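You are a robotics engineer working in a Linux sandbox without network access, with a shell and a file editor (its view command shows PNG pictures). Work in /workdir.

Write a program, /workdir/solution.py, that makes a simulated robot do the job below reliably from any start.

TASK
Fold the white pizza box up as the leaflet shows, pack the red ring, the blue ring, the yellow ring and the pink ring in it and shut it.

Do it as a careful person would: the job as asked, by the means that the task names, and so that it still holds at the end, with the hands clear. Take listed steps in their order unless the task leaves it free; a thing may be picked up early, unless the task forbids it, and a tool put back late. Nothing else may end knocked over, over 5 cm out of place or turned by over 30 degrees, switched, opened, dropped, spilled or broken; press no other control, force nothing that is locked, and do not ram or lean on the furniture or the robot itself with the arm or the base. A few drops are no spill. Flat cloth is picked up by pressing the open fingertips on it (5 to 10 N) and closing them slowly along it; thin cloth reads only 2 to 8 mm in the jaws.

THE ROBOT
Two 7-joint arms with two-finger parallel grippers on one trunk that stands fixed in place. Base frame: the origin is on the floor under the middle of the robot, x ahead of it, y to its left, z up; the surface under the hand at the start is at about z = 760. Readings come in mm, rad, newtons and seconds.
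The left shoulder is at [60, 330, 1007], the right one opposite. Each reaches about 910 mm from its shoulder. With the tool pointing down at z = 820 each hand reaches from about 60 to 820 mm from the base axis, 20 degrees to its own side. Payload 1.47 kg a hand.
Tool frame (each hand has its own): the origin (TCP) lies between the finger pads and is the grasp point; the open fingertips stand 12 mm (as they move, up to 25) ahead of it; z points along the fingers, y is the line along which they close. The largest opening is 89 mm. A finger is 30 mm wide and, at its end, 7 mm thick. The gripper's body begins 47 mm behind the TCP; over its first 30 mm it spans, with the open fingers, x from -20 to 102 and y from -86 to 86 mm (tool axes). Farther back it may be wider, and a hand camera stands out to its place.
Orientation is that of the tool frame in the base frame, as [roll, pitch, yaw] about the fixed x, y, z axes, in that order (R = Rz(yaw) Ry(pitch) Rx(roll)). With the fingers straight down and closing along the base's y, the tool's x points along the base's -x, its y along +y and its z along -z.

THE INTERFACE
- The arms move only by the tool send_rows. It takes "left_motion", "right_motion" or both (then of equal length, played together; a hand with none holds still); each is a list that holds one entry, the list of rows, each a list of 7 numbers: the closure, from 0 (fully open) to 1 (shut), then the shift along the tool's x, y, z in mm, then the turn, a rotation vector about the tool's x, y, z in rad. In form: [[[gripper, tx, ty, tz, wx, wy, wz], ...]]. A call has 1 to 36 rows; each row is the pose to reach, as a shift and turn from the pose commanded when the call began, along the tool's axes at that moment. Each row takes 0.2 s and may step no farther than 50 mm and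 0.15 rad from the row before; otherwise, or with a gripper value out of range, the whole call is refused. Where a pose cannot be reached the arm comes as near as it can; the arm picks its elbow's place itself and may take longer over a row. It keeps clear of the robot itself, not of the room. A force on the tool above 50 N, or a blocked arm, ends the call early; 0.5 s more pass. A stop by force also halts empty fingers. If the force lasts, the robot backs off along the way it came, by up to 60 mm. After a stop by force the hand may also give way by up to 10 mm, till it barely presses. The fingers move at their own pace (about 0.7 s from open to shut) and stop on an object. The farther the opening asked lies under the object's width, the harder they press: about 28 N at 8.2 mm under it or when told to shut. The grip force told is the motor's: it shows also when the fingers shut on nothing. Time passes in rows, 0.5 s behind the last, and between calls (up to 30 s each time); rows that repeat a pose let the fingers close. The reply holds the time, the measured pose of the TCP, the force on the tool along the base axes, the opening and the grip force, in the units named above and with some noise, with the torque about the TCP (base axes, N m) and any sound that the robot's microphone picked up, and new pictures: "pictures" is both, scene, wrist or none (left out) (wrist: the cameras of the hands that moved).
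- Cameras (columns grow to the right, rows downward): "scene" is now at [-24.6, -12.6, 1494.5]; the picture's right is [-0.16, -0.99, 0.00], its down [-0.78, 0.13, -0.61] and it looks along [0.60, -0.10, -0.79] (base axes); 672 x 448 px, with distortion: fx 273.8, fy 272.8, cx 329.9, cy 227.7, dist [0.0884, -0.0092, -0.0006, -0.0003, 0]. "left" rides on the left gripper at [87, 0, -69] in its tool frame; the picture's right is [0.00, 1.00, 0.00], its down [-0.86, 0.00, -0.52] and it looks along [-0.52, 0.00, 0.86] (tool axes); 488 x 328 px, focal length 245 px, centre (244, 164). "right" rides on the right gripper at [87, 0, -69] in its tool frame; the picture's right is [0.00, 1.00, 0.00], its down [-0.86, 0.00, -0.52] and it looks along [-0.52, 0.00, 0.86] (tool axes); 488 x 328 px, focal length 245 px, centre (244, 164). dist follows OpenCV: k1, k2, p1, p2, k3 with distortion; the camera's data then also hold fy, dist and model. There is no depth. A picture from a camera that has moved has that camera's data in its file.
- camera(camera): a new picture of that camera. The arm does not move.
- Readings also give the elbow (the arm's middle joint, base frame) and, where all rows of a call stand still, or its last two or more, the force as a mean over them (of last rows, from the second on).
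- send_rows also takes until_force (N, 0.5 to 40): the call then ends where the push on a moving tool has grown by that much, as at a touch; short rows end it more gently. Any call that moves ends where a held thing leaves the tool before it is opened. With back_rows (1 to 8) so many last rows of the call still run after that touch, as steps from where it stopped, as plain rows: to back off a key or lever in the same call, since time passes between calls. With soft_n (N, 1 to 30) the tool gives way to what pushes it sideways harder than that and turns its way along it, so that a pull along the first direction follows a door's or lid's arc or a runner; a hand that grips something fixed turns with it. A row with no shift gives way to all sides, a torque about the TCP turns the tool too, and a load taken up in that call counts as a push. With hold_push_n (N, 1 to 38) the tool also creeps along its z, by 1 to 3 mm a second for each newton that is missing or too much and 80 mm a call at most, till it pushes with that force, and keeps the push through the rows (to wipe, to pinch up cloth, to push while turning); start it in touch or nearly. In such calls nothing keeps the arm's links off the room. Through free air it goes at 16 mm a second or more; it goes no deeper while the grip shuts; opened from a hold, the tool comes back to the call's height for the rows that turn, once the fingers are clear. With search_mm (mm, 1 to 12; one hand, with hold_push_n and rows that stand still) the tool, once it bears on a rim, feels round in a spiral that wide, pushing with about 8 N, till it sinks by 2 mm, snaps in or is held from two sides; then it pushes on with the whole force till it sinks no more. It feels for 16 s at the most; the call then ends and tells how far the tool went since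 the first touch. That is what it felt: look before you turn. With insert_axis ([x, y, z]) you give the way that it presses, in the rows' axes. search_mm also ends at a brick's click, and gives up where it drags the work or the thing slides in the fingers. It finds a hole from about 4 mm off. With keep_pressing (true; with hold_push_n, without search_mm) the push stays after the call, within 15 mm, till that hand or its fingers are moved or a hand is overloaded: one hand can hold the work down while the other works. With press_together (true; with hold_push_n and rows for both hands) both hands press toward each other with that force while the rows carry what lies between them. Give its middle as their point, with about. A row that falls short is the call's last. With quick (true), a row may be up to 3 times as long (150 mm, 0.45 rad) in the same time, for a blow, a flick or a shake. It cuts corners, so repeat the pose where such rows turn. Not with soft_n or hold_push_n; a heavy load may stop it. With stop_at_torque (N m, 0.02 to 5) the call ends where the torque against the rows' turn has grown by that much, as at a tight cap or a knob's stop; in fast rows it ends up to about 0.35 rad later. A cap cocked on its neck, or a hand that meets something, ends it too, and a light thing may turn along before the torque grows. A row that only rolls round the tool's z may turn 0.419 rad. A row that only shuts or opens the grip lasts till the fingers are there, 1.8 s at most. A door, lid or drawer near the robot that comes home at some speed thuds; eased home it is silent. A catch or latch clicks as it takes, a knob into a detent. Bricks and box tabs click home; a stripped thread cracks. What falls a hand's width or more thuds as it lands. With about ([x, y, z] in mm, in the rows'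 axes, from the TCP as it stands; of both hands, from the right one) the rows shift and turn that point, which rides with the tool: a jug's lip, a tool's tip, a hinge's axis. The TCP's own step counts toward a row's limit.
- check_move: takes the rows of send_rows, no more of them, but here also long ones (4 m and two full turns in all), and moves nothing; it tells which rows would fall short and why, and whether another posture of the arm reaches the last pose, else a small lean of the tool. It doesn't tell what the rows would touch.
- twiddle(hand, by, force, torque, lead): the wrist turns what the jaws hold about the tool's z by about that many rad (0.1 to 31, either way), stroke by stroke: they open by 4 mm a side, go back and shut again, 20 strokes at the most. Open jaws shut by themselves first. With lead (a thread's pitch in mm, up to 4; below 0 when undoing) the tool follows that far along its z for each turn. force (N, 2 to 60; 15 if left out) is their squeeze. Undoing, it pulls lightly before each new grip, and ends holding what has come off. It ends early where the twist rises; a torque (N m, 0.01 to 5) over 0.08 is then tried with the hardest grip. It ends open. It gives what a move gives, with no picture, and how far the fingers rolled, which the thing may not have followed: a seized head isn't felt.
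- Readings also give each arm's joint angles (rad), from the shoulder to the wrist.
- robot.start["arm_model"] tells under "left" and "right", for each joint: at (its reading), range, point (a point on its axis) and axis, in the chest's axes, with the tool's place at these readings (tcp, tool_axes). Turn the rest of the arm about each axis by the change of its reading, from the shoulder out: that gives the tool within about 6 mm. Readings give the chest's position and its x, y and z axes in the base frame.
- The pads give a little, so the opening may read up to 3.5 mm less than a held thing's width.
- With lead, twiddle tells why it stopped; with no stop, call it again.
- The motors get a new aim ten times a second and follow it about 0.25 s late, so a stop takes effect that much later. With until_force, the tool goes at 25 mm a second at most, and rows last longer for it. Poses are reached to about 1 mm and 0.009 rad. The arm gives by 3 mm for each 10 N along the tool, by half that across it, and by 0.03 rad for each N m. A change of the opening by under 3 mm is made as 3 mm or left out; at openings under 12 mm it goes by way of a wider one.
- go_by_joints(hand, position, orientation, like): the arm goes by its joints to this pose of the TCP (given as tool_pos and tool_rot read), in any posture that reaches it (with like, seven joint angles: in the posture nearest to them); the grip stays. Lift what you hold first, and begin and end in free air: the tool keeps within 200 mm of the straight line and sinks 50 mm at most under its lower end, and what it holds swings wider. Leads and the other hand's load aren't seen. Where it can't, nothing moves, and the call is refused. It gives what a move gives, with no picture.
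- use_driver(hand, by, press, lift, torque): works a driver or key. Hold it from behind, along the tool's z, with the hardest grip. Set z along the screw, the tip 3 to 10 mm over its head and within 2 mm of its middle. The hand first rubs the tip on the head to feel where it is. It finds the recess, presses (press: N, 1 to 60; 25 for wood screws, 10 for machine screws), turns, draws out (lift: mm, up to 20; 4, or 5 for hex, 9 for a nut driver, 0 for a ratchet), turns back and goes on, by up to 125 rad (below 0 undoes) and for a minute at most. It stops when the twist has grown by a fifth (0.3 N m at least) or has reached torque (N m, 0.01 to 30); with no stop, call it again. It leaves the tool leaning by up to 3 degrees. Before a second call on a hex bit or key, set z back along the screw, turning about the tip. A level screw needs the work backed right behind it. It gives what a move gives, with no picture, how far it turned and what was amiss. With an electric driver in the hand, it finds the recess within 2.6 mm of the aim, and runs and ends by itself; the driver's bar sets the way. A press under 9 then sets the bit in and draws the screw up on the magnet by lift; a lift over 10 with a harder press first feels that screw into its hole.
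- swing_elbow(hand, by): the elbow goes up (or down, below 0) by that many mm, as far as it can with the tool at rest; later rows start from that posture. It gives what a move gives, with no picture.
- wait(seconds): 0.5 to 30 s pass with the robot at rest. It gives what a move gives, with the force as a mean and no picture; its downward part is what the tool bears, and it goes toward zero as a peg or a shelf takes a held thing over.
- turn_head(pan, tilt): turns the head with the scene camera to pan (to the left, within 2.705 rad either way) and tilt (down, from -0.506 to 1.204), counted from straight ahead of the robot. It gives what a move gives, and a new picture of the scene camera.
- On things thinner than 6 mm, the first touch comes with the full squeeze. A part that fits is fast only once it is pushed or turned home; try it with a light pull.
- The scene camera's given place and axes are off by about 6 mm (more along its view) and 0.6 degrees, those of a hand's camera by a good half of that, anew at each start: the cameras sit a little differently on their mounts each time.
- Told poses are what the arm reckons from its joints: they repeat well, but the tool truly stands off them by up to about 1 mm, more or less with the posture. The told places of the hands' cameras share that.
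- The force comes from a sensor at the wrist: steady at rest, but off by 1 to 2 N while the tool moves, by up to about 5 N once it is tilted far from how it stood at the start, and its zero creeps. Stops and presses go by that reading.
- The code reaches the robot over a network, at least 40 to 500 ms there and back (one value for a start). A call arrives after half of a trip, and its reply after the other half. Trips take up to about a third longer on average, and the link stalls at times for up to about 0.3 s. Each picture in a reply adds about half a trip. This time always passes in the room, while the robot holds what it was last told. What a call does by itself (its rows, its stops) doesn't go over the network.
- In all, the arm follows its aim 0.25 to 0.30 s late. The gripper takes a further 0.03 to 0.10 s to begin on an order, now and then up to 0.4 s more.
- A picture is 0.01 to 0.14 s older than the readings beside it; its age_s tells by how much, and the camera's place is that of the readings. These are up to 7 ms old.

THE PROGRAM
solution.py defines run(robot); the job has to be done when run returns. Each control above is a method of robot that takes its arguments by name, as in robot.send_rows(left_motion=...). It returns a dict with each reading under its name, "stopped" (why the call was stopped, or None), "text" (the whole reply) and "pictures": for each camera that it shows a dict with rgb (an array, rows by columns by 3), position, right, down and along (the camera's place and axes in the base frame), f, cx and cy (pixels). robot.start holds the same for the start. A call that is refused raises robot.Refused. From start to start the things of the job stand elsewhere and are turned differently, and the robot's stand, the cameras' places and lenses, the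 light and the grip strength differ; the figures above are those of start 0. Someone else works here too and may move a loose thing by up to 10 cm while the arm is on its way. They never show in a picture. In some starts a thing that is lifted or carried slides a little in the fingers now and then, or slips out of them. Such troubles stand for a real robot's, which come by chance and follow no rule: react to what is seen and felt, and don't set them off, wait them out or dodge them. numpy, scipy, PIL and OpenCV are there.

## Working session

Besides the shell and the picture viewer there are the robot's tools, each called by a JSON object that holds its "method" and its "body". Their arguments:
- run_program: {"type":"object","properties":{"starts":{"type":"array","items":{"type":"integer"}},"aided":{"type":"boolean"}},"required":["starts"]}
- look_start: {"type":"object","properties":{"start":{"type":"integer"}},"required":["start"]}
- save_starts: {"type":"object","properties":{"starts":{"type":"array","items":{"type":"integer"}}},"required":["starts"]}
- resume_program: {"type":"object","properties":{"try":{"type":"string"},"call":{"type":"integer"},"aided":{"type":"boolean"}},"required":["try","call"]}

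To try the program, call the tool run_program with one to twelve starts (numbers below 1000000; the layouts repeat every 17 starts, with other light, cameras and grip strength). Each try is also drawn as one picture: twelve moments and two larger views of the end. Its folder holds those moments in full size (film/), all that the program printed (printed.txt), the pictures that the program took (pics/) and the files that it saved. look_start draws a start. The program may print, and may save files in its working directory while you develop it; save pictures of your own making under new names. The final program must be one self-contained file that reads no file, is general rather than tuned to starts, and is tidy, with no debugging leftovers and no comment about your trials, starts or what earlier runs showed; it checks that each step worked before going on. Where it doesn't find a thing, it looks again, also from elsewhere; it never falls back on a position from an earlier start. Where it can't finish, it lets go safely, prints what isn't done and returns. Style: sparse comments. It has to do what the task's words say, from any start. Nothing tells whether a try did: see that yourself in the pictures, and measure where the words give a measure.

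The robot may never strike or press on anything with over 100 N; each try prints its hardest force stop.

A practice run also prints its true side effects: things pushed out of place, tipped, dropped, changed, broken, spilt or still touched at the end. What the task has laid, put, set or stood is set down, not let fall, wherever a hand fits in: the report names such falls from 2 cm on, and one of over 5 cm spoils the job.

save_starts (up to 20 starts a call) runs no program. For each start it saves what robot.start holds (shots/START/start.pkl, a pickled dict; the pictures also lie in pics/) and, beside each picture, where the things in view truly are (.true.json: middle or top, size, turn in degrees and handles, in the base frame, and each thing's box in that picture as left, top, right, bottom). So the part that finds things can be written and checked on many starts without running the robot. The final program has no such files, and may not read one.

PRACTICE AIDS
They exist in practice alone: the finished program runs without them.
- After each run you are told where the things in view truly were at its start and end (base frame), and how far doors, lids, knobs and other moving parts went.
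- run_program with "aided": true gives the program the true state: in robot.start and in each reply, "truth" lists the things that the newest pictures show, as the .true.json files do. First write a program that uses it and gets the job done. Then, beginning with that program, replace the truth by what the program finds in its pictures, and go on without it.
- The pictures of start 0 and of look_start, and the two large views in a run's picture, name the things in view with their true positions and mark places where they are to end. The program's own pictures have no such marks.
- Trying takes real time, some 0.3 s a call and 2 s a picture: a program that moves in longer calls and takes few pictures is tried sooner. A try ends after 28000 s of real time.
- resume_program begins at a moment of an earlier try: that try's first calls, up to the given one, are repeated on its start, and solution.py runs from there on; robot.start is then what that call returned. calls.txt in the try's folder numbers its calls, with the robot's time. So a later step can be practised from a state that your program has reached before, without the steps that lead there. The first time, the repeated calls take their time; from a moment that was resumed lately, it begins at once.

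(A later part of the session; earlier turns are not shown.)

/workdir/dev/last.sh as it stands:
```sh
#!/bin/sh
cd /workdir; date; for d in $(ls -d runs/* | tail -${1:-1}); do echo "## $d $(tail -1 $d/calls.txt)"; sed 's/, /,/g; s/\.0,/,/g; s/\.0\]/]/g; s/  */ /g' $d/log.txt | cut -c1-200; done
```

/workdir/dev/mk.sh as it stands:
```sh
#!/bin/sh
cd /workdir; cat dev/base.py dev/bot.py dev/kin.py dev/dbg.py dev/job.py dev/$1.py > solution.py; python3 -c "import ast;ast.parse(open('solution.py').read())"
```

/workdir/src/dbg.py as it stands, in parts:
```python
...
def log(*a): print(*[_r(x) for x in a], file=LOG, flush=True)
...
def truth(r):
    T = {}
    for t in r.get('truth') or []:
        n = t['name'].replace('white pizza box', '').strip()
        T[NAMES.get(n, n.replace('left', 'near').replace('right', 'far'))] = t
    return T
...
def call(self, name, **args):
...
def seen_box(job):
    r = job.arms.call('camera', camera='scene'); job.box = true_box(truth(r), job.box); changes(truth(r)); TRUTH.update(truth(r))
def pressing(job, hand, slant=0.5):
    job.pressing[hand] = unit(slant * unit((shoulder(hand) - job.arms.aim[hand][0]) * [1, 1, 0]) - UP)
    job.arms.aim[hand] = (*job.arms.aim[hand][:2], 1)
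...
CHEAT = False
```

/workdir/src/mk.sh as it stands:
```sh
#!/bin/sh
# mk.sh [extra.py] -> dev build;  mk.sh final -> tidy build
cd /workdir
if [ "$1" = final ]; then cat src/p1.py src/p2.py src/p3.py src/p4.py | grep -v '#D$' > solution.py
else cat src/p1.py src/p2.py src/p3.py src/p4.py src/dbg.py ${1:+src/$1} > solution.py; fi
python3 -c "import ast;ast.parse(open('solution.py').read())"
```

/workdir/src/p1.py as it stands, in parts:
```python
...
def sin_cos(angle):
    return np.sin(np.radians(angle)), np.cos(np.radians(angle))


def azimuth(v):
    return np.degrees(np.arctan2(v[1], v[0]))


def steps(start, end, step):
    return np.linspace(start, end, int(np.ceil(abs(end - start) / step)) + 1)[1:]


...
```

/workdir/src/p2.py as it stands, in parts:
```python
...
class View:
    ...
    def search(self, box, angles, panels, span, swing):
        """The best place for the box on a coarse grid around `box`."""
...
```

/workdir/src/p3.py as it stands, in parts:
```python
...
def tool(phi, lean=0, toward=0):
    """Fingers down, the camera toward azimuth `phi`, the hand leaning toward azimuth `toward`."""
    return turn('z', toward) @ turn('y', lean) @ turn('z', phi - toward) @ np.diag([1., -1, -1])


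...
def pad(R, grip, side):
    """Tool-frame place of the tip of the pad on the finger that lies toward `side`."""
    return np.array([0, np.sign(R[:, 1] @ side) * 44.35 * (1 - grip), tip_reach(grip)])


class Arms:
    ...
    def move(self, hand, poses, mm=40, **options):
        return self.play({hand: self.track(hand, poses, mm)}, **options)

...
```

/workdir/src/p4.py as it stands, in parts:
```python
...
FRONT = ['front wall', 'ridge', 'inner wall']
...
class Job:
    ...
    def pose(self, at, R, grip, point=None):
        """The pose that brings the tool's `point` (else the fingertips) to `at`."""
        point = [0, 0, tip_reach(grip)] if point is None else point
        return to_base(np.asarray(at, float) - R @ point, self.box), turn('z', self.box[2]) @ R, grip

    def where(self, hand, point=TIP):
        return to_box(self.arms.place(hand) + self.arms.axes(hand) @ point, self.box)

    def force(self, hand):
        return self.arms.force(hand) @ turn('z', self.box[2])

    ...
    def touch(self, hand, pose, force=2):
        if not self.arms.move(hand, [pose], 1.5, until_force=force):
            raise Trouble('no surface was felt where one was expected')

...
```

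{"method": "run_program", "body": {"starts": [1,2,4,5,8,13], "aided": true}}

```text
start 1: the program ran to its end; ended at 740 s after 419 calls; force stops 0; side effects: none; picture: runs/033_start1/film.png
truly, at the start (base frame, mm): white pizza box middle [599.0, 0.0, 761.0], turned 3.0 degrees; red ring middle [683.0, -318.0, 780.0], turned 140.0 degrees; white pizza box inside top [599.0, 2.0, 763.0], turned 3.0 degrees; blue ring middle [618.0, -263.0, 780.0], turned 140.0 degrees; yellow ring middle [628.0, -383.0, 780.0], turned 140.0 degrees; pink ring middle [563.0, -328.0, 780.0], turned 140.0 degrees; napkin ring board middle [623.0, -323.0, 766.0], turned 140.0 degrees; white pizza box left side middle [498.0, -5.0, 761.0], turned to 0.0 degrees (shut 90.0, open 0.0); white pizza box left back ear middle [493.0, 95.0, 761.0], turned to 0.0 degrees (shut 90.0, open 0.0); white pizza box left front ear middle [504.0, -108.0, 761.0], turned to -0.0 degrees (shut 90.0, open 0.0); white pizza box inner wall middle [607.0, -155.0, 761.0], turned to -0.0 degrees (shut 90.0, open 0.0); white pizza box back wall middle [594.0, 101.0, 761.0], turned to -0.0 degrees (shut 90.0, open 0.0); white pizza box front wall middle [604.0, -101.0, 761.0], turned to -0.0 degrees (shut 90.0, open 0.0); white pizza box wall top middle [605.0, -128.0, 761.0], turned to -0.0 degrees (shut 90.0, open 0.0); white pizza box left lid wing middle [498.0, 194.0, 761.0], turned to 0.0 degrees (shut 90.0, open 0.0); white pizza box lid middle [589.0, 196.0, 761.0], turned to -0.0 degrees (shut 90.0, open 0.0)
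truly, at the end (base frame, mm): white pizza box middle [524.0, -7.0, 761.0], turned 4.0 degrees; red ring middle [551.0, 27.0, 771.0], turned 99.0 degrees; white pizza box inside top [524.0, -5.0, 763.0], turned 4.0 degrees; blue ring middle [490.0, 23.0, 771.0], turned 100.0 degrees; yellow ring middle [584.0, -184.0, 768.0], turned 127.0 degrees; pink ring middle [563.0, -328.0, 780.0], turned 140.0 degrees; white pizza box lid flap middle [509.0, 225.0, 894.0], turned to 47.2 degrees (shut 90.0, open 0.0); white pizza box lid middle [513.0, 166.0, 832.0], turned to 0.2 degrees (shut 90.0, open 0.0); white pizza box right lid wing middle [586.0, 162.0, 849.0], turned to 86.2 degrees (shut 90.0, open 0.0); white pizza box left lid wing middle [439.0, 153.0, 849.0], turned to 83.1 degrees (shut 90.0, open 0.0); white pizza box wall top middle [528.0, -80.0, 810.0], turned to 81.2 degrees (shut 90.0, open 0.0); white pizza box front wall middle [528.0, -84.0, 786.0], turned to 89.5 degrees (shut 90.0, open 0.0); white pizza box inner wall middle [528.0, -76.0, 787.0], turned to 97.9 degrees (shut 90.0, open 0.0); napkin ring board middle [623.0, -323.0, 766.0], turned 140.0 degrees; white pizza box right side middle [601.0, -2.0, 786.0], turned to 88.8 degrees (shut 90.0, open 0.0); white pizza box back wall middle [518.0, 89.0, 776.0], turned to 36.2 degrees (shut 90.0, open 0.0)
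truly, parts that move: white pizza box left side turns from 90 (shut) to 0 (open) degrees: 0 at the start, 0 to 144.3 on the way, 88.8 at the end; white pizza box left back ear turns from 90 (shut) to 0 (open) degrees: 0 at the start, -22.7 to 150.5 on the way, 87 at the end; white pizza box left front ear turns from 90 (shut) to 0 (open) degrees: -0 at the start, -22.7 to 150.3 on the way, 89.6 at the end; white pizza box inner wall turns from 90 (shut) to 0 (open) degrees: -0 at the start, -1.6 to 107.8 on the way, 97.9 at the end; white pizza box back wall turns from 90 (shut) to 0 (open) degrees: -0 at the start, -0.2 to 81.9 on the way, 36.2 at the end; white pizza box front wall turns from 90 (shut) to 0 (open) degrees: -0 at the start, -0 to 91.1 on the way, 89.5 at the end; white pizza box wall top turns from 90 (shut) to 0 (open) degrees: -0 at the start, -0 to 97.8 on the way, 81.2 at the end; white pizza box left lid wing turns from 90 (shut) to 0 (open) degrees: 0 at the start, 0 to 140.6 on the way, 83.1 at the end
Gave up: not all rings could be packed. Not done: pack the rings, shut the lid.

start 2: the program ran to its end; ended at 240 s after 91 calls; force stops 0; side effects: none; picture: runs/033_start2/film.png
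truly, at the start (base frame, mm): white pizza box middle [496.0, 101.0, 761.0], turned -4.0 degrees; red ring middle [596.0, -242.0, 780.0], turned 81.0 degrees; white pizza box inside top [496.0, 103.0, 763.0], turned -4.0 degrees; blue ring middle [610.0, -159.0, 780.0], turned 81.0 degrees; yellow ring middle [512.0, -229.0, 780.0], turned 81.0 degrees; pink ring middle [526.0, -145.0, 780.0], turned 81.0 degrees; white pizza box left side middle [395.0, 108.0, 761.0], turned to 0.0 degrees (shut 90.0, open 0.0); white pizza box left front ear middle [389.0, 5.0, 761.0], turned to -0.0 degrees (shut 90.0, open 0.0); white pizza box left back ear middle [402.0, 208.0, 761.0], turned to 0.0 degrees (shut 90.0, open 0.0); white pizza box front wall middle [489.0, 1.0, 761.0], turned to -0.0 degrees (shut 90.0, open 0.0); white pizza box back wall middle [502.0, 202.0, 761.0], turned to -0.0 degrees (shut 90.0, open 0.0); white pizza box wall top middle [487.0, -27.0, 761.0], turned to -0.0 degrees (shut 90.0, open 0.0); white pizza box inner wall middle [485.0, -54.0, 761.0], turned to -0.0 degrees (shut 90.0, open 0.0); white pizza box left lid wing middle [419.0, 306.0, 761.0], turned to 0.0 degrees (shut 90.0, open 0.0); white pizza box right side middle [596.0, 95.0, 761.0], turned to 0.0 degrees (shut 90.0, open 0.0); white pizza box lid middle [508.0, 297.0, 761.0], turned to -0.0 degrees (shut 90.0, open 0.0)
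truly, at the end (base frame, mm): white pizza box middle [495.0, 101.0, 762.0], turned -4.0 degrees; red ring middle [597.0, -245.0, 780.0], turned 82.0 degrees; white pizza box inside top [495.0, 103.0, 763.0], turned -4.0 degrees; blue ring middle [610.0, -161.0, 780.0], turned 82.0 degrees; yellow ring middle [513.0, -232.0, 780.0], turned 81.0 degrees; pink ring middle [526.0, -148.0, 780.0], turned 81.0 degrees; white pizza box right back ear middle [553.0, 172.0, 790.0], turned to 87.9 degrees (shut 90.0, open 0.0); white pizza box inner wall middle [485.0, -54.0, 762.0], turned to 0.0 degrees (shut 90.0, open 0.0); white pizza box wall top middle [487.0, -27.0, 762.0], turned to -0.0 degrees (shut 90.0, open 0.0); white pizza box left back ear middle [448.0, 180.0, 788.0], turned to 85.9 degrees (shut 90.0, open 0.0); white pizza box front wall middle [488.0, 1.0, 762.0], turned to -0.0 degrees (shut 90.0, open 0.0); white pizza box back wall middle [501.0, 202.0, 762.0], turned to 0.1 degrees (shut 90.0, open 0.0); white pizza box right front ear middle [541.0, 24.0, 790.0], turned to 87.7 degrees (shut 90.0, open 0.0); white pizza box left front ear middle [440.0, 29.0, 788.0], turned to 85.1 degrees (shut 90.0, open 0.0); white pizza box right side middle [575.0, 96.0, 785.0], turned to 80.7 degrees (shut 90.0, open 0.0); white pizza box left side middle [416.0, 106.0, 786.0], turned to 84.6 degrees (shut 90.0, open 0.0)
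truly, parts that move: white pizza box left side turns from 90 (shut) to 0 (open) degrees: 0 at the start, 0 to 146.5 on the way, 84.6 at the end; white pizza box left front ear turns from 90 (shut) to 0 (open) degrees: -0 at the start, -27.9 to 148.2 on the way, 85.1 at the end; white pizza box left back ear turns from 90 (shut) to 0 (open) degrees: 0 at the start, -27.9 to 147.9 on the way, 85.9 at the end; white pizza box front wall turns from 90 (shut) to 0 (open) degrees: -0 at the start, -0 to 0.1 on the way, -0 at the end; white pizza box back wall turns from 90 (shut) to 0 (open) degrees: -0 at the start, -0 to 0.2 on the way, 0.1 at the end; white pizza box wall top turns from 90 (shut) to 0 (open) degrees: -0 at the start, -0 to -0 on the way, -0 at the end; white pizza box inner wall turns from 90 (shut) to 0 (open) degrees: -0 at the start, -0 to -0 on the way, 0 at the end; white pizza box left lid wing turns from 90 (shut) to 0 (open) degrees: 0 at the start, 0 to 0 on the way, 0 at the end
Gave up: a flap would not lift. Not done: lock the front wall, fold the wings and the tuck, raise the lid, pack the rings, shut the lid.

start 4: the program ran to its end; ended at 503 s after 245 calls; force stops 0; side effects: none; picture: runs/033_start4/film.png
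truly, at the start (base frame, mm): white pizza box middle [544.0, 24.0, 761.0], turned -3.0 degrees; red ring middle [469.0, -345.0, 780.0], turned 29.0 degrees; white pizza box inside top [544.0, 26.0, 763.0], turned -3.0 degrees; blue ring middle [543.0, -303.0, 780.0], turned 29.0 degrees; yellow ring middle [427.0, -271.0, 780.0], turned 29.0 degrees; pink ring middle [501.0, -229.0, 780.0], turned 29.0 degrees; white pizza box left side middle [444.0, 29.0, 761.0], turned to 0.0 degrees (shut 90.0, open 0.0); white pizza box left front ear middle [439.0, -73.0, 761.0], turned to -0.0 degrees (shut 90.0, open 0.0); white pizza box front wall middle [540.0, -76.0, 761.0], turned to -0.0 degrees (shut 90.0, open 0.0); white pizza box wall top middle [538.0, -104.0, 761.0], turned to 0.0 degrees (shut 90.0, open 0.0); white pizza box left back ear middle [448.0, 129.0, 761.0], turned to 0.0 degrees (shut 90.0, open 0.0); white pizza box inner wall middle [537.0, -131.0, 761.0], turned to 0.0 degrees (shut 90.0, open 0.0); napkin ring board middle [485.0, -287.0, 766.0], turned 29.0 degrees; white pizza box back wall middle [549.0, 125.0, 761.0], turned to -0.0 degrees (shut 90.0, open 0.0); white pizza box right side middle [645.0, 20.0, 761.0], turned to 0.0 degrees (shut 90.0, open 0.0); white pizza box right front ear middle [640.0, -82.0, 761.0], turned to -0.0 degrees (shut 90.0, open 0.0)
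truly, at the end (base frame, mm): white pizza box middle [513.0, 16.0, 761.0], turned -2.0 degrees; white pizza box inside top [513.0, 18.0, 763.0], turned -2.0 degrees; white pizza box lid middle [513.0, 23.0, 807.0], turned to 94.6 degrees (shut 90.0, open 0.0); white pizza box left lid wing middle [440.0, 24.0, 788.0], turned to 87.8 degrees (shut 90.0, open 0.0); white pizza box left side middle [436.0, 20.0, 786.0], turned to 89.6 degrees (shut 90.0, open 0.0); white pizza box wall top middle [510.0, -57.0, 810.0], turned to 83.2 degrees (shut 90.0, open 0.0); white pizza box left back ear middle [466.0, 92.0, 786.0], turned to 89.6 degrees (shut 90.0, open 0.0); white pizza box inner wall middle [510.0, -53.0, 787.0], turned to 95.9 degrees (shut 90.0, open 0.0); white pizza box lid flap middle [510.0, -49.0, 785.0], turned to 85.1 degrees (shut 90.0, open 0.0); white pizza box front wall middle [509.0, -60.0, 786.0], turned to 89.4 degrees (shut 90.0, open 0.0); white pizza box back wall middle [516.0, 94.0, 786.0], turned to 87.5 degrees (shut 90.0, open 0.0); white pizza box right lid wing middle [586.0, 18.0, 788.0], turned to 87.8 degrees (shut 90.0, open 0.0); white pizza box right back ear middle [566.0, 88.0, 786.0], turned to 89.6 degrees (shut 90.0, open 0.0); white pizza box right side middle [589.0, 13.0, 786.0], turned to 89.6 degrees (shut 90.0, open 0.0); mixing cup middle [782.0, 458.0, 795.0], turned -90.0 degrees; napkin ring board middle [485.0, -287.0, 766.0], turned 29.0 degrees
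truly, parts that move: white pizza box left side turns from 90 (shut) to 0 (open) degrees: 0 at the start, 0 to 146 on the way, 89.6 at the end; white pizza box left front ear turns from 90 (shut) to 0 (open) degrees: -0 at the start, -27.5 to 150 on the way, 89.6 at the end; white pizza box front wall turns from 90 (shut) to 0 (open) degrees: -0 at the start, -0 to 90.8 on the way, 89.4 at the end; white pizza box wall top turns from 90 (shut) to 0 (open) degrees: 0 at the start, 0 to 98.9 on the way, 83.2 at the end; white pizza box left back ear turns from 90 (shut) to 0 (open) degrees: 0 at the start, -27.4 to 149.8 on the way, 89.6 at the end; white pizza box inner wall turns from 90 (shut) to 0 (open) degrees: 0 at the start, 0 to 108.9 on the way, 95.9 at the end; white pizza box back wall turns from 90 (shut) to 0 (open) degrees: -0 at the start, -0.2 to 90.5 on the way, 87.5 at the end; white pizza box right side turns from 90 (shut) to 0 (open) degrees: 0 at the start, 0 to 141.4 on the way, 89.6 at the end

start 5: the program ran to its end; ended at 612 s after 248 calls; force stops 0; side effects: none; picture: runs/033_start5/film.png
truly, at the start (base frame, mm): white pizza box middle [495.0, 84.0, 761.0], turned -1.0 degrees; red ring middle [514.0, -273.0, 780.0], turned -1.0 degrees; white pizza box inside top [495.0, 86.0, 763.0], turned -1.0 degrees; blue ring middle [599.0, -275.0, 780.0], turned -1.0 degrees; yellow ring middle [516.0, -188.0, 780.0], turned -1.0 degrees; pink ring middle [601.0, -190.0, 780.0], turned -1.0 degrees; white pizza box left back ear middle [397.0, 186.0, 761.0], turned to 0.0 degrees (shut 90.0, open 0.0); white pizza box back wall middle [497.0, 185.0, 761.0], turned to -0.0 degrees (shut 90.0, open 0.0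); white pizza box left side middle [395.0, 86.0, 761.0], turned to 0.0 degrees (shut 90.0, open 0.0); white pizza box left lid wing middle [409.0, 285.0, 761.0], turned to 0.0 degrees (shut 90.0, open 0.0); white pizza box lid middle [499.0, 280.0, 761.0], turned to -0.0 degrees (shut 90.0, open 0.0); white pizza box right back ear middle [598.0, 182.0, 761.0], turned to 0.0 degrees (shut 90.0, open 0.0); white pizza box left front ear middle [393.0, -17.0, 761.0], turned to -0.0 degrees (shut 90.0, open 0.0); white pizza box right side middle [596.0, 82.0, 761.0], turned to 0.0 degrees (shut 90.0, open 0.0); white pizza box front wall middle [494.0, -17.0, 761.0], turned to -0.0 degrees (shut 90.0, open 0.0); white pizza box wall top middle [493.0, -44.0, 761.0], turned to -0.0 degrees (shut 90.0, open 0.0)
truly, at the end (base frame, mm): white pizza box middle [494.0, 77.0, 761.0], turned -1.0 degrees; white pizza box inside top [494.0, 78.0, 763.0], turned -1.0 degrees; white pizza box lid middle [494.0, 84.0, 806.0], turned to 94.9 degrees (shut 90.0, open 0.0); white pizza box left lid wing middle [422.0, 83.0, 788.0], turned to 87.8 degrees (shut 90.0, open 0.0); white pizza box left side middle [418.0, 78.0, 786.0], turned to 89.6 degrees (shut 90.0, open 0.0); white pizza box wall top middle [493.0, 3.0, 810.0], turned to 89.3 degrees (shut 90.0, open 0.0); white pizza box left back ear middle [446.0, 151.0, 786.0], turned to 89.4 degrees (shut 90.0, open 0.0); white pizza box inner wall middle [493.0, 7.0, 786.0], turned to 89.8 degrees (shut 90.0, open 0.0); white pizza box lid flap middle [493.0, 12.0, 783.0], turned to 84.8 degrees (shut 90.0, open 0.0); white pizza box front wall middle [493.0, 0.0, 786.0], turned to 89.4 degrees (shut 90.0, open 0.0);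 white pizza box back wall middle [495.0, 154.0, 786.0], turned to 87.7 degrees (shut 90.0, open 0.0); white pizza box right lid wing middle [567.0, 80.0, 788.0], turned to 87.8 degrees (shut 90.0, open 0.0); white pizza box right back ear middle [545.0, 149.0, 786.0], turned to 89.4 degrees (shut 90.0, open 0.0); white pizza box right side middle [571.0, 76.0, 786.0], turned to 89.6 degrees (shut 90.0, open 0.0); mixing cup middle [732.0, 458.0, 795.0], turned -90.0 degrees; paint cup middle [720.0, 550.0, 790.0], turned -90.0 degrees
truly, parts that move: white pizza box left back ear turns from 90 (shut) to 0 (open) degrees: 0 at the start, -27.5 to 149.4 on the way, 89.4 at the end; white pizza box back wall turns from 90 (shut) to 0 (open) degrees: -0 at the start, -0.2 to 90.5 on the way, 87.7 at the end; white pizza box left side turns from 90 (shut) to 0 (open) degrees: 0 at the start, 0 to 146 on the way, 89.6 at the end; white pizza box left lid wing turns from 90 (shut) to 0 (open) degrees: 0 at the start, 0 to 143 on the way, 87.8 at the end; white pizza box lid turns from 90 (shut) to 0 (open) degrees: -0 at the start, -1 to 94.9 on the way, 94.9 at the end; white pizza box right back ear turns from 90 (shut) to 0 (open) degrees: 0 at the start, -15.9 to 151.3 on the way, 89.4 at the end; white pizza box left front ear turns from 90 (shut) to 0 (open) degrees: -0 at the start, -27.6 to 150.1 on the way, 89.6 at the end; white pizza box right side turns from 90 (shut) to 0 (open) degrees: 0 at the start, 0 to 141.9 on the way, 89.6 at the end

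start 8: the program ran to its end; ended at 239 s after 98 calls; force stops 0; side effects: none; picture: runs/033_start8/film.png
truly, at the start (base frame, mm): white pizza box middle [598.0, 98.0, 761.0], turned 2.0 degrees; red ring middle [435.0, -207.0, 780.0], turned -87.0 degrees; white pizza box inside top [598.0, 100.0, 763.0], turned 2.0 degrees; blue ring middle [439.0, -292.0, 780.0], turned -87.0 degrees; yellow ring middle [520.0, -203.0, 780.0], turned -87.0 degrees; pink ring middle [524.0, -287.0, 780.0], turned -87.0 degrees; white pizza box left side middle [498.0, 94.0, 761.0], turned to 0.0 degrees (shut 90.0, open 0.0); white pizza box left back ear middle [494.0, 194.0, 761.0], turned to 0.0 degrees (shut 90.0, open 0.0); napkin ring board middle [480.0, -247.0, 766.0], turned -87.0 degrees; white pizza box left front ear middle [501.0, -8.0, 761.0], turned to -0.0 degrees (shut 90.0, open 0.0); white pizza box back wall middle [595.0, 199.0, 761.0], turned to -0.0 degrees (shut 90.0, open 0.0); white pizza box left lid wing middle [501.0, 294.0, 761.0], turned to 0.0 degrees (shut 90.0, open 0.0); white pizza box front wall middle [602.0, -3.0, 761.0], turned to -0.0 degrees (shut 90.0, open 0.0); white pizza box lid middle [591.0, 294.0, 761.0], turned to -0.0 degrees (shut 90.0, open 0.0); white pizza box wall top middle [603.0, -30.0, 761.0], turned to -0.0 degrees (shut 90.0, open 0.0); white pizza box inner wall middle [604.0, -57.0, 761.0], turned to -0.0 degrees (shut 90.0, open 0.0)
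truly, at the end (base frame, mm): white pizza box middle [524.0, 95.0, 762.0], turned 2.0 degrees; red ring middle [435.0, -207.0, 780.0], turned -87.0 degrees; white pizza box inside top [524.0, 97.0, 763.0], turned 2.0 degrees; blue ring middle [439.0, -292.0, 780.0], turned -87.0 degrees; yellow ring middle [520.0, -203.0, 780.0], turned -87.0 degrees; pink ring middle [524.0, -287.0, 780.0], turned -87.0 degrees; white pizza box right back ear middle [574.0, 172.0, 789.0], turned to 86.3 degrees (shut 90.0, open 0.0); white pizza box inner wall middle [530.0, -60.0, 762.0], turned to -1.4 degrees (shut 90.0, open 0.0); white pizza box wall top middle [529.0, -33.0, 762.0], turned to 2.6 degrees (shut 90.0, open 0.0); white pizza box left back ear middle [469.0, 168.0, 788.0], turned to 85.6 degrees (shut 90.0, open 0.0); white pizza box front wall middle [528.0, -6.0, 762.0], turned to -0.0 degrees (shut 90.0, open 0.0); white pizza box back wall middle [519.0, 196.0, 762.0], turned to 0.2 degrees (shut 90.0, open 0.0); white pizza box right front ear middle [578.0, 23.0, 789.0], turned to 87.9 degrees (shut 90.0, open 0.0); white pizza box left front ear middle [477.0, 18.0, 788.0], turned to 87.2 degrees (shut 90.0, open 0.0); white pizza box right side middle [604.0, 98.0, 785.0], turned to 81.8 degrees (shut 90.0, open 0.0); white pizza box left side middle [445.0, 91.0, 786.0], turned to 84.8 degrees (shut 90.0, open 0.0)
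truly, parts that move: white pizza box left side turns from 90 (shut) to 0 (open) degrees: 0 at the start, 0 to 145 on the way, 84.8 at the end; white pizza box left back ear turns from 90 (shut) to 0 (open) degrees: 0 at the start, -24.6 to 149.1 on the way, 85.6 at the end; white pizza box left front ear turns from 90 (shut) to 0 (open) degrees: -0 at the start, -24.7 to 151.2 on the way, 87.2 at the end; white pizza box back wall turns from 90 (shut) to 0 (open) degrees: -0 at the start, -0 to 0.2 on the way, 0.2 at the end; white pizza box left lid wing turns from 90 (shut) to 0 (open) degrees: 0 at the start, 0 to 0 on the way, 0 at the end; white pizza box front wall turns from 90 (shut) to 0 (open) degrees: -0 at the start, -0.1 to 0.5 on the way, -0 at the end; white pizza box lid turns from 90 (shut) to 0 (open) degrees: -0 at the start, -0.1 to -0 on the way, -0.1 at the end; white pizza box wall top turns from 90 (shut) to 0 (open) degrees: -0 at the start, -0.3 to 2.6 on the way, 2.6 at the end
Gave up: a flap would not lift. Not done: lock the front wall, fold the wings and the tuck, raise the lid, pack the rings, shut the lid.

start 13: the program ran to its end; ended at 570 s after 264 calls; force stops 0; side effects: none; picture: runs/033_start13/film.png
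truly, at the start (base frame, mm): white pizza box middle [600.0, 99.0, 761.0], turned 2.0 degrees; red ring middle [506.0, -163.0, 780.0], turned -133.0 degrees; white pizza box inside top [599.0, 100.0, 763.0], turned 2.0 degrees; blue ring middle [448.0, -225.0, 780.0], turned -133.0 degrees; yellow ring middle [568.0, -221.0, 780.0], turned -133.0 degrees; pink ring middle [510.0, -283.0, 780.0], turned -133.0 degrees; white pizza box left side middle [499.0, 94.0, 761.0], turned to 0.0 degrees (shut 90.0, open 0.0); white pizza box left back ear middle [495.0, 194.0, 761.0], turned to 0.0 degrees (shut 90.0, open 0.0); white pizza box left front ear middle [504.0, -8.0, 761.0], turned to -0.0 degrees (shut 90.0, open 0.0); white pizza box back wall middle [595.0, 199.0, 761.0], turned to -0.0 degrees (shut 90.0, open 0.0); white pizza box left lid wing middle [501.0, 294.0, 761.0], turned to 0.0 degrees (shut 90.0, open 0.0); white pizza box front wall middle [604.0, -2.0, 761.0], turned to -0.0 degrees (shut 90.0, open 0.0); white pizza box wall top middle [605.0, -29.0, 761.0], turned to -0.0 degrees (shut 90.0, open 0.0); napkin ring board middle [508.0, -223.0, 766.0], turned -133.0 degrees; white pizza box lid middle [591.0, 295.0, 761.0], turned to -0.0 degrees (shut 90.0, open 0.0); white pizza box inner wall middle [606.0, -56.0, 761.0], turned to -0.0 degrees (shut 90.0, open 0.0)
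truly, at the end (base frame, mm): white pizza box middle [525.0, 89.0, 761.0], turned 3.0 degrees; white pizza box inside top [525.0, 91.0, 763.0], turned 3.0 degrees; white pizza box lid middle [524.0, 96.0, 808.0], turned to 93.5 degrees (shut 90.0, open 0.0); white pizza box left lid wing middle [452.0, 90.0, 790.0], turned to 87.7 degrees (shut 90.0, open 0.0); white pizza box left side middle [448.0, 85.0, 786.0], turned to 89.4 degrees (shut 90.0, open 0.0); white pizza box wall top middle [529.0, 16.0, 810.0], turned to 88.0 degrees (shut 90.0, open 0.0); white pizza box lid flap middle [528.0, 24.0, 788.0], turned to 86.1 degrees (shut 90.0, open 0.0); white pizza box left back ear middle [471.0, 160.0, 786.0], turned to 89.4 degrees (shut 90.0, open 0.0); white pizza box inner wall middle [528.0, 19.0, 786.0], turned to 91.1 degrees (shut 90.0, open 0.0); white pizza box front wall middle [529.0, 12.0, 786.0], turned to 89.4 degrees (shut 90.0, open 0.0); white pizza box back wall middle [521.0, 167.0, 786.0], turned to 87.4 degrees (shut 90.0, open 0.0); white pizza box right lid wing middle [597.0, 97.0, 790.0], turned to 87.7 degrees (shut 90.0, open 0.0); white pizza box right back ear middle [571.0, 165.0, 786.0], turned to 89.4 degrees (shut 90.0, open 0.0); white pizza box right side middle [601.0, 93.0, 786.0], turned to 89.4 degrees (shut 90.0, open 0.0); napkin ring board middle [508.0, -223.0, 766.0], turned -133.0 degrees; mixing cup middle [832.0, 458.0, 795.0], turned -90.0 degrees
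truly, parts that move: white pizza box left side turns from 90 (shut) to 0 (open) degrees: 0 at the start, 0 to 146 on the way, 89.4 at the end; white pizza box left back ear turns from 90 (shut) to 0 (open) degrees: 0 at the start, -27.4 to 150.1 on the way, 89.4 at the end; white pizza box left front ear turns from 90 (shut) to 0 (open) degrees: -0 at the start, -27.5 to 151.2 on the way, 89.6 at the end; white pizza box back wall turns from 90 (shut) to 0 (open) degrees: -0 at the start, -0.2 to 90.5 on the way, 87.4 at the end; white pizza box left lid wing turns from 90 (shut) to 0 (open) degrees: 0 at the start, 0 to 140.5 on the way, 87.7 at the end; white pizza box front wall turns from 90 (shut) to 0 (open) degrees: -0 at the start, -0 to 90.7 on the way, 89.4 at the end; white pizza box wall top turns from 90 (shut) to 0 (open) degrees: -0 at the start, -0 to 98.6 on the way, 88 at the end; white pizza box lid turns from 90 (shut) to 0 (open) degrees: -0 at the start, -0.8 to 93.5 on the way, 93.5 at the end
```

```bash
cd /workdir; c() { sed 's/, /,/g; s/\.0,/,/g; s/\.0\]/]/g; s/  */ /g' | cut -c1-170; }; for s in 2 8; do echo "## $s"; grep -B8 -A14 "== lock" runs/033_start$s/log.txt | c; done; echo "## 1"; grep -A32 "== pack" runs/033_start1/log.txt | c; grep -h ELBOW runs/033_*/log.txt | tr -s ' \n' ' '
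```

```text
## 2
ASTRAY right [-9.4,-8.6,-24.3] [0.1,0,0.1]
hold [0.3,25.5,3.3] [2,-3.8,31.8]
 loc r True 36 36 [0.7,0.2,0.2] err [1.2,-1.7,0.4] at [496.1,98.5,-3.5] 
 loc r True 52 52 [0.5,0.2,0.2] err [1.3,-1.9,0.2] at [496.3,98.8,-3.4] far front ear=88 far wall=81 near front ear=85 near wall=85 
 angle near wall 87 0.3 84.6
 angle far wall 84 0.3 80.7
 angle far front ear 89 0.4 87.7
 angle near front ear 84 0.4 85.1
== lock the front wall 177.2 66
in 2.4 [1.1,-173,2.6] [0.1,-1.2,2.1]
up 8.0 2.2 [0.7,-151.4,52.6] [0.6,-0.1,0.1]
in 2.4 [1.6,-170,2.4] [0.1,-2.1,3.4]
up 11.1 2.2 [1,-148.6,52.4] [-0.2,-0.1,-0.1]
in 2.4 [1.3,-167,2.5] [-0.2,-2,3.8]
up 14.2 2.1 [0.2,-146.6,51.4] [-0.1,0.1,0.1]
in 2.4 [0.9,-163.4,2.4] [-0.2,-2.2,3.6]
up 17.2 2.0 [0.4,-143.4,51.3] [-0.1,0.1,0.1]
in 2.4 [1.4,-160.9,2.6] [-0.6,-1.7,3.7]
up 20.5 1.9 [0.8,-141,51.4] [0.1,0.1,0]
GAVE UP a flap would not lift
ASTRAY left [-9.5,3.8,-21] [-0.2,-0.2,0.2]
 end [-1.5,2.3,-0.2] {'r': [121,-337,20],'b': [129,-253,20],'y': [37,-329,20],'p': [45,-245,20]}
## 8
ASTRAY right [-10.5,-8.7,-26.6] [0.5,-0.3,-0.1]
hold [0.5,26,3.1] [3.2,-2.2,32.3]
 loc r True 36 36 [0.7,0.2,0.2] err [1.8,1.3,0.2] at [525.8,95.4,2.5] 
 loc r True 52 52 [0.6,0.2,0.2] err [1.8,1.6,0.3] at [525.6,95.7,2.5] far front ear=88 far wall=82 near front ear=87 
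 angle near wall 87 0.5 84.9
 angle far wall 84 0.4 81.9
 angle far front ear 86 0.5 87.9
 angle near front ear 86 0.4 87.2
== lock the front wall 182.7 73
in -0.0 [0.7,-177.7,-0.4] [-2.2,-7.4,2.8]
up 4.1 1.8 [0.7,-154.3,51.2] [0,0.3,0.2]
in -0.0 [0.8,-177.3,-0.4] [-1.2,-6.6,2]
up 4.4 2.6 [0.7,-154.8,50] [0.5,-0.3,-0.1]
in -0.0 [0.4,-177.2,-0.4] [-2.6,-6.9,3.8]
up 4.5 2.4 [0.9,-154.9,49.8] [0.1,0.3,-0.2]
in -0.0 [0.8,-177,-0.4] [-1.8,-7.1,3.8]
up 4.4 2.3 [0.6,-154.3,50.4] [0.2,-0.3,-0.2]
in -0.0 [1,-177.2,-0.6] [-2,-6.8,3.9]
up 4.5 2.1 [0.3,-154,50.8] [0.4,0.1,-0.3]
GAVE UP a flap would not lift
ASTRAY left [-10.7,4.1,-22.1] [0,0,-0.1]
 end ridge=3 [-2,-1,-0.1] {'r': [-104,-298,20],'b': [-104,-384,20],'y': [-19,-298,20],'p': [-18,-382,20]}
## 1
== pack the rings 394.4 168
red 110 [681.9,-316,788] [683,-318,780]
red 45 [682.4,-317,788] [683,-318,780]
grip [140.4,-321.6,14.6] 41.2 21.9
set [30.8,30.5,5.4] [0.1,-0,0.5] 41.2
blue 110 [616.9,-261,788] [618,-263,780]
blue 45 [617.4,-262,788] [618,-263,780]
grip [78.8,-262.3,14.6] 41.2 21.0
set [-30.2,30.5,5.3] [-0.5,0.1,0.3] 41.2
yellow 110 [626.9,-381.5,788] [628,-383,780]
ASTRAY right [-2.5,0.5,1.7] [-0.3,0.4,-0.2]
yellow 45 [627.4,-382.5,788] [628,-383,780]
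grip [81.2,-385.1,14.5] 41.2 21.0
 note 205 ['stopped in row 12 (right hand): the held thing left the tool; the commanded pose is now the measured one']
TROUBLE the arm was stopped: stopped in row 12 (right hand): the held thing left the tool; the commanded pose is now the measured one
 loc r True 73 87 [0.2,0.2,0.2] err [-1.6,2.3,0.2] at [522,-4.7,3.7] 
in box {'red': [29.1,31.2],'blue': [-31,32.1]}
yellow 110 [586.2,-183.9,777] [586,-186,768]
yellow 45 [586.7,-184.9,777] [586,-186,768]
grip [54,-184,16.3] 31.3 0.8
yellow 110 [584.7,-183.9,777] [586,-186,768]
yellow 45 [586.7,-184.9,777] [586,-186,768]
grip [54.1,-183.5,16.2] 31.3 0.0
yellow 110 [586.2,-183.9,777] [586,-186,768]
yellow 45 [586.7,-184.9,777] [586,-186,768]
grip [53.9,-185.4,16.5] 30.9 0.4
yellow 110 [586.2,-183.9,777] [586,-186,768]
yellow 45 [586.7,-184.9,777] [586,-186,768]
grip [54.5,-184.1,16.3] 31.3 0.4
yellow 110 [584.7,-183.9,777] [586,-186,768]
yellow 45 [586.7,-184.9,777] [586,-186,768]
grip [53.6,-184.8,16.4] 30.9 0.2
yellow 110 [584.7,-183.9,777] [585,-185,768]
 ELBOW 1 -444.0 ELBOW 2 -444.0 ELBOW 1 -380.0 ELBOW 2 -380.0 
```

```bash
cd /workdir && cat > dev/sum.py <<'EOF'
import sys,re,glob
for d in sys.argv[1:]:
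    L=open(d+'/log.txt').read().replace(', ',',').splitlines(); out=[]
    for l in L:
        w=l.split()
        if not w: continue
        nums=lambda: [float(x) for x in re.findall(r'-?\d+\.?\d*',l)]
        if w[0]=='==': out.append(f"\n  {w[1]} {w[3][:5] if len(w)>5 else ''} {float(w[-2]):.0f}s#{w[-1]}:")
        elif w[0]=='up': n=nums(); out.append(f"u{max(abs(n[-3]),abs(n[-2])):.0f}")
        elif w[0]=='in' and w[1]!='box' and float(w[1])>1: out.append('HIGH'+w[1])
        elif w[0]=='angle': out.append(f"{''.join(x[0] for x in w[1:-3])}={w[-3]}"+('' if w[-1]=='None' or abs(float(w[-1])-int(w[-3]))<4.5 else f'/{w[-1]}'))
        elif w[0]=='loc':
            m=re.search(r'err \[(.*?)\]',l); e=max(abs(float(x)) for x in m[1].split(',')) if m else 0
            if e>2.9 or int(w[3])<0.7*int(w[4]): out.append(f"LOC{w[1]}({w[3]}/{w[4]} {m[1] if m else ''})")
        elif w[0]=='rock': n=nums(); out.append(f"r{n[6]:.0f}@{n[2]:.0f}")
        elif w[0]=='ridge': n=nums(); out.append(f"R{n[5]:.0f}N")
        elif w[0] in('lever','raised','shut'): out.append(w[0]+w[1])
        elif w[0] in('167','173','185'): n=nums(); out.append(f"{w[0]}:{n[3]:.0f}N")
        elif w[0]=='grip': out.append('g'+w[-2])
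        elif w[0] in('GAVE','TROUBLE','REFUSED','ELBOW','note','calibration') or l.startswith('in box'):
            if w[0]=='calibration': out.append('cal '+l[l.rindex('}')+2:])
            else: out.append('<'+' '.join(w)[:90].replace("stopped in row","row").replace("the arm was stopped: ","")+'>')
    print(d[5:],' '.join(out))
EOF
python3 dev/sum.py runs/033_*
```

```text
033_start1 
  find blank 0s#0: <ELBOW 1 -444.0> <ELBOW 2 -444.0> cal True [164,105,192,216] [164,105,192,216] 
  fold side 17s#8: u10 u12 nw=87 u9 u10 fw=86 
  fold ears 102s#43: nw=85 fw=84 fbe=89 nbe=89 nw=86 fw=84 ffe=88 nfe=86 
  lock front 173s#71: u0 u5 u5 R10N r22@13 r15@15 r9@14 r9@12 r9@9 r9@7 r9@4 <note 98 ['heard: click,click']> r10@14 
  fold wings 253s#105: u11 u12 nw=84 u9 u10 fw=87 u10 u12 t=49 
  raise lid 354s#149: raised2.7 bw=38 
  pack rings 394s#168: g41.2 g41.2 g41.2 <note 205 ['row 12 (right hand): the held thing left the tool; the commanded pos> <TROUBLE row 12 (right hand): the held thing left the tool;> <in box {'red': [29.1,31.2],'blue': [-31.0,32.1]}> g31.3 g31.3 g30.9 g31.3 g30.9 g31.5 g31.5 g31.3 g31.5 g31.3 g31.3 g31.5 g31.5 g31.5 g31.3 g31.5 g31.3 <GAVE UP not all rings could be packed>
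033_start13 
  find blank 0s#0: cal True [161,98,192,203] [161,98,192,203] 
  fold side 18s#8: u10 u11 nw=88 u9 u10 fw=86 
  fold ears 104s#42: nw=86 fw=84 fbe=90 nbe=90 nw=87 fw=83 ffe=86 nfe=86 
  lock front 174s#70: u1 u0 u0 u6 u6 R8N r22@15 r14@17 r9@15 r9@12 r9@10 r9@7 r9@5 r10@14 r9@12 <note 106 ['heard: click,click']> r9@9 
  fold wings 273s#112: u9 u11 nw=84 u9 u10 fw=83 u10 u12 t=50 
  raise lid 377s#156: raised2.7 bw=37 
  pack rings 418s#175: g41.3 g41.3 g41.3 g41.3 <in box {'red': [28.6,33.2],'blue': [-31.5,33.0],'yellow': [30.4,-23.9],'pink': [-31.1,-22.> 
  shut lid 518s#235: lever55.4 167:4N 173:3N 173:92N 185:4N shutTrue
033_start2 
  find blank 0s#0: <ELBOW 1 -380.0> <ELBOW 2 -380.0> cal True [153,92,192,216] [153,92,192,216] 
  fold side 18s#8: u11 u12 nw=88 u9 u10 fw=85 
  fold ears 100s#38: nw=87 fw=84 fbe=91 nbe=89 nw=87 fw=84 ffe=89 nfe=84 
  lock front 177s#66: HIGH2.4 u1 HIGH2.4 u0 HIGH2.4 u0 HIGH2.4 u0 HIGH2.4 u0 <GAVE UP a flap would not lift>
033_start4 
  find blank 0s#0: cal True [144,100,191,216] [144,100,191,216] 
  fold side 16s#8: u10 u12 nw=88 u9 u9 fw=85 
  fold ears 98s#43: nw=87 fw=83 fbe=91 nbe=90 nw=87 fw=84 ffe=87 nfe=86 
  lock front 166s#71: u6 u6 R14N r23@14 r10@15 r9@12 r9@9 <note 93 ['heard: click,click']> r9@6 
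  fold wings 229s#99: u11 u12 nw=85 u8 u10 fw=85 u11 u12 t=51 
  raise lid 325s#143: raised2.8 bw=38 
  pack rings 366s#162: g40.0 g40.0 g40.0 g40.0 <in box {'red': [30.2,29.9],'blue': [-29.8,28.7],'yellow': [28.2,-25.7],'pink': [-30.3,-26.> 
  shut lid 454s#216: lever53.8 167:6N 173:6N 173:92N 185:5N shutTrue
033_start5 
  find blank 0s#0: cal True [136,100,192,216] [136,100,192,216] 
  fold side 18s#8: u10 u12 nw=88 u9 u9 fw=85 
  fold ears 104s#38: nw=86 fw=83 fbe=92 nbe=89 nw=87 fw=84 ffe=89 nfe=86 
  lock front 187s#66: HIGH1.2 u6 HIGH1.2 u7 R10N r24@13 r11@14 r10@11 <note 96 ['heard: click,click']> r9@8 
  fold wings 274s#102: u10 u11 nw=85 u9 u9 fw=86 u10 u11 t=51 
  raise lid 390s#146: raised2.9 bw=37 
  pack rings 437s#165: g40.1 g40.1 g40.1 g40.1 <in box {'red': [29.3,32.2],'blue': [-30.7,30.8],'yellow': [29.1,-24.8],'pink': [-29.4,-26.> 
  shut lid 550s#219: lever55.1 167:6N 173:5N 173:83N 185:6N shutTrue
033_start8 
  find blank 0s#0: cal True [144,104,194,184] [144,104,194,184] 
  fold side 16s#8: u10 u12 nw=87 u0 u10 u10 fw=84 
  fold ears 110s#45: nw=85 fw=83 fbe=89 nbe=88 nw=87 fw=84 ffe=86 nfe=86 
  lock front 183s#73: u0 u0 u0 u0 u0 <GAVE UP a flap would not lift>
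```

```bash
cd /workdir
cat > src/x1.py <<'EOF'
def trial(self, tag, push=7, step=3.5, lean=3.5, u=0, length=101, grip=0.2, sink=2, phi=0, top=7):
    arms, out, hand, hinge = self.arms, np.array([0, -1., 0]), 'right', (u, -76.5)
    R = tool(phi, lean, azimuth(out)); point = pad(R, grip, out)
    def at(r, w): return self.pose(np.array([*hinge, w]) + out * r, R, grip, point)
    arms.move(hand, [at(length + 6, 12), at(length + 6, 4)])
    self.touch(hand, at(length + 6, -8))
    table = self.where(hand, point)[2]; depth = push / 1.4 + 0.5
    def arc(a):
        s, c = sin_cos(a)
        return at((length - depth) * c + 1.3 * s, table - sink + (length - 0.3 * depth) * s)
    res = []
    for k in range(2):
        arms.move(hand, [at(length + 4, table - 0.5), arc(0)], 3)
        f0, p0 = self.force(hand), self.where(hand, point)
        arms.move(hand, [arc(0)] * 2 + [arc(a) for a in steps(0, top, step)])
        T = truth(arms.call('camera', camera='scene'))
        res.append((p0[1:].round(1).tolist(), f0.round(1).tolist(), round(self.force(hand)[1], 1), round(self.where(hand, point)[2], 1), [T.get(n, {}).get('now') for n in FRONT]))
        arms.move(hand, [at(length + 6, 12), at(length + 6, table + 1)], 6)
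    log(tag, round(table, 1), *res)
    arms.move(hand, [at(length + 6, 12)])
def tests(self):
    self.arms.move('right', [self.pose([0, -150, 70], tool(0), 0.2)])
    trial(self, 'base')
    trial(self, 'slow', step=0.7)
    trial(self, 'P10', push=10)
    trial(self, 'P4', push=4)
    trial(self, 'lean7', lean=7)
    trial(self, 'sink0', sink=0.5)
    trial(self, 'sink5', sink=5)
    trial(self, 'tab', u=41, length=104)
    trial(self, 'g.5', grip=0.5, lean=5.5)
    trial(self, 'P10 lean7 slow', push=10, lean=7, step=1)
def resume(job, todo):
    seen_box(job); pressing(job, 'left')
    job.clear_hands = lambda: None
    return [('tests', lambda: tests(job))]
EOF
src/mk.sh x1.py; sed -n 70,76p runs/033_start8/calls.txt
```

```text
70 178.4 s wait
71 180.8 s send_rows
72 182.7 s send_rows
73 182.9 s camera
74 186.9 s send_rows
75 188.9 s send_rows
76 190.4 s send_rows
```

{"method": "resume_program", "body": {"try": "033_start8", "call": 73, "aided": true}}

```text
start 8: the program ran to its end; ended at 333 s after 113 calls; force stops 0; side effects: ring box is still touched; picture: runs/034_start8/film.png
truly, at the start (base frame, mm): white pizza box middle [598.0, 98.0, 761.0], turned 2.0 degrees; red ring middle [435.0, -207.0, 780.0], turned -87.0 degrees; white pizza box inside top [598.0, 100.0, 763.0], turned 2.0 degrees; blue ring middle [439.0, -292.0, 780.0], turned -87.0 degrees; yellow ring middle [520.0, -203.0, 780.0], turned -87.0 degrees; pink ring middle [524.0, -287.0, 780.0], turned -87.0 degrees; white pizza box left side middle [498.0, 94.0, 761.0], turned to 0.0 degrees (shut 90.0, open 0.0); white pizza box left back ear middle [494.0, 194.0, 761.0], turned to 0.0 degrees (shut 90.0, open 0.0); napkin ring board middle [480.0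, -247.0, 766.0], turned -87.0 degrees; white pizza box left front ear middle [501.0, -8.0, 761.0], turned to -0.0 degrees (shut 90.0, open 0.0); white pizza box back wall middle [595.0, 199.0, 761.0], turned to -0.0 degrees (shut 90.0, open 0.0); white pizza box left lid wing middle [501.0, 294.0, 761.0], turned to 0.0 degrees (shut 90.0, open 0.0); white pizza box front wall middle [602.0, -3.0, 761.0], turned to -0.0 degrees (shut 90.0, open 0.0); white pizza box lid middle [591.0, 294.0, 761.0], turned to -0.0 degrees (shut 90.0, open 0.0); white pizza box wall top middle [603.0, -30.0, 761.0], turned to -0.0 degrees (shut 90.0, open 0.0); white pizza box inner wall middle [604.0, -57.0, 761.0], turned to -0.0 degrees (shut 90.0, open 0.0)
truly, at the end (base frame, mm): white pizza box middle [523.0, 96.0, 761.0], turned 2.0 degrees; red ring middle [435.0, -207.0, 780.0], turned -87.0 degrees; white pizza box inside top [523.0, 97.0, 763.0], turned 2.0 degrees; blue ring middle [439.0, -292.0, 780.0], turned -87.0 degrees; yellow ring middle [520.0, -203.0, 780.0], turned -87.0 degrees; pink ring middle [524.0, -287.0, 780.0], turned -87.0 degrees; white pizza box inner wall middle [530.0, -59.0, 763.0], turned to 1.2 degrees (shut 90.0, open 0.0); white pizza box wall top middle [529.0, -33.0, 762.0], turned to 1.0 degrees (shut 90.0, open 0.0); white pizza box front wall middle [528.0, -5.0, 762.0], turned to 0.2 degrees (shut 90.0, open 0.0); white pizza box left back ear middle [468.0, 169.0, 788.0], turned to 85.5 degrees (shut 90.0, open 0.0); white pizza box right back ear middle [574.0, 173.0, 789.0], turned to 86.2 degrees (shut 90.0, open 0.0); white pizza box back wall middle [519.0, 196.0, 761.0], turned to 0.3 degrees (shut 90.0, open 0.0); white pizza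 box left side middle [445.0, 92.0, 786.0], turned to 84.8 degrees (shut 90.0, open 0.0); white pizza box right side middle [603.0, 99.0, 785.0], turned to 81.8 degrees (shut 90.0, open 0.0); white pizza box left front ear middle [477.0, 19.0, 788.0], turned to 87.1 degrees (shut 90.0, open 0.0); white pizza box right front ear middle [578.0, 23.0, 789.0], turned to 87.8 degrees (shut 90.0, open 0.0)
truly, parts that move: white pizza box left side turns from 90 (shut) to 0 (open) degrees: 0 at the start, 0 to 145 on the way, 84.8 at the end; white pizza box left back ear turns from 90 (shut) to 0 (open) degrees: 0 at the start, -24.6 to 149.1 on the way, 85.5 at the end; white pizza box left front ear turns from 90 (shut) to 0 (open) degrees: -0 at the start, -24.7 to 151.2 on the way, 87.1 at the end; white pizza box back wall turns from 90 (shut) to 0 (open) degrees: -0 at the start, -0 to 0.3 on the way, 0.3 at the end; white pizza box left lid wing turns from 90 (shut) to 0 (open) degrees: 0 at the start, 0 to 0 on the way, 0 at the end; white pizza box front wall turns from 90 (shut) to 0 (open) degrees: -0 at the start, -0 to 5 on the way, 0.2 at the end; white pizza box lid turns from 90 (shut) to 0 (open) degrees: -0 at the start, -0.1 to -0 on the way, -0.1 at the end; white pizza box wall top turns from 90 (shut) to 0 (open) degrees: -0 at the start, -0 to 2.8 on the way, 1 at the end
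```

```bash
cd /workdir && dev/last.sh 1 | sed 's/np.float64//g'; sed 's/, /,/g; s/np.float64//g' runs/034*/log.txt | cut -c170-260 | grep . | head -0
```

```text
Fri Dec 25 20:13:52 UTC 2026
## runs/034_start8 186 332.5 s camera
== tests 182.9 1
base -0.0 ([-176.2,-0.4],[-1.6,-7.2,4.3],(-5.9),(8.7),[2.9,2.5,2.2]) ([-175.8,-0.5],[-1.1,-7.1,4.8],(-6.3),(9.1),[4.5,2.8,2.3])
slow 0.2 ([-175.8,-0.5],[-0.5,-6,4.3],(-5.7),(8.7),[4.1,2.4,2]) ([-175.8,-0.6],[-0.4,-5.9,4.1],(-4.9),(9.0),[4.4,2.5,2])
P10 -0.0 ([-175.2,-0.6],[-2.1,-8.3,5.4],(-6.9),(8.8),[4.1,2.6,2.1]) ([-175.5,-0.6],[-1.7,-7.6,4.4],(-6.9),(9.1),[4.2,2.7,2.2])
P4 0.1 ([-176.1,-0.2],[-0.1,-3.2,4.2],(-2.9),(8.4),[4.5,2.1,1.7]) ([-176,-0.4],[-0.4,-3,3.9],(-2.6),(8.6),[4.8,2.3,1.8])
lean7 0.5 ([-175.2,-0.3],[-2,-5.7,4.5],(-4.5),(9.0),[4.2,2.3,1.8]) ([-175.4,-0.1],[-2.1,-5.4,4.7],(-4.6),(9.2),[4.4,2.4,1.9])
sink0 0.0 ([-175.6,-0.5],[-1.6,-4.7,3.4],(-4.5),(10.3),[5,2.8,2.2]) ([-175.5,-0.5],[0.3,-5.2,2.4],(-4.7),(10.4),[4.8,2.8,2.3])
sink5 0.1 ([-175.1,-0.4],[-3.7,-6,9],(-5.0),(6.1),[3.5,1.6,1.2]) ([-175.2,-0.7],[-1.8,-5.4,8.2],(-4.6),(6.1),[3.7,1.7,1.3])
tab -0.1 ([-178.4,-0.3],[-0.3,-4.3,3.3],(-4.7),(9.4),[4.4,2.6,2.1]) ([-178.2,-0.5],[-0.7,-5.8,4.1],(-4.6),(9.5),[4.3,2.5,2.1])
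g.5 0.6 ([-175.7,-0],[-1.5,-5.6,4.5],(-4.2),(10.0),[4.6,2.5,2]) ([-175.4,-0],[-1.3,-6,4.7],(-4.5),(9.3),[4.2,2.3,1.8])
P10 lean7 slow 0.4 ([-174.8,0.1],[-1,-6.5,4.4],(-6.1),(9.5),[4.3,2.8,2.3]) ([-174.6,-0],[-1.2,-7,4.2],(-6.5),(9.3),[4.2,2.6,2.2])
 end [-0.4,1.4,0.2] {'r': [-101,-297,20],'b': [-100,-383,20],'y': [-16,-297,20],'p': [-15,-381,20]}
```

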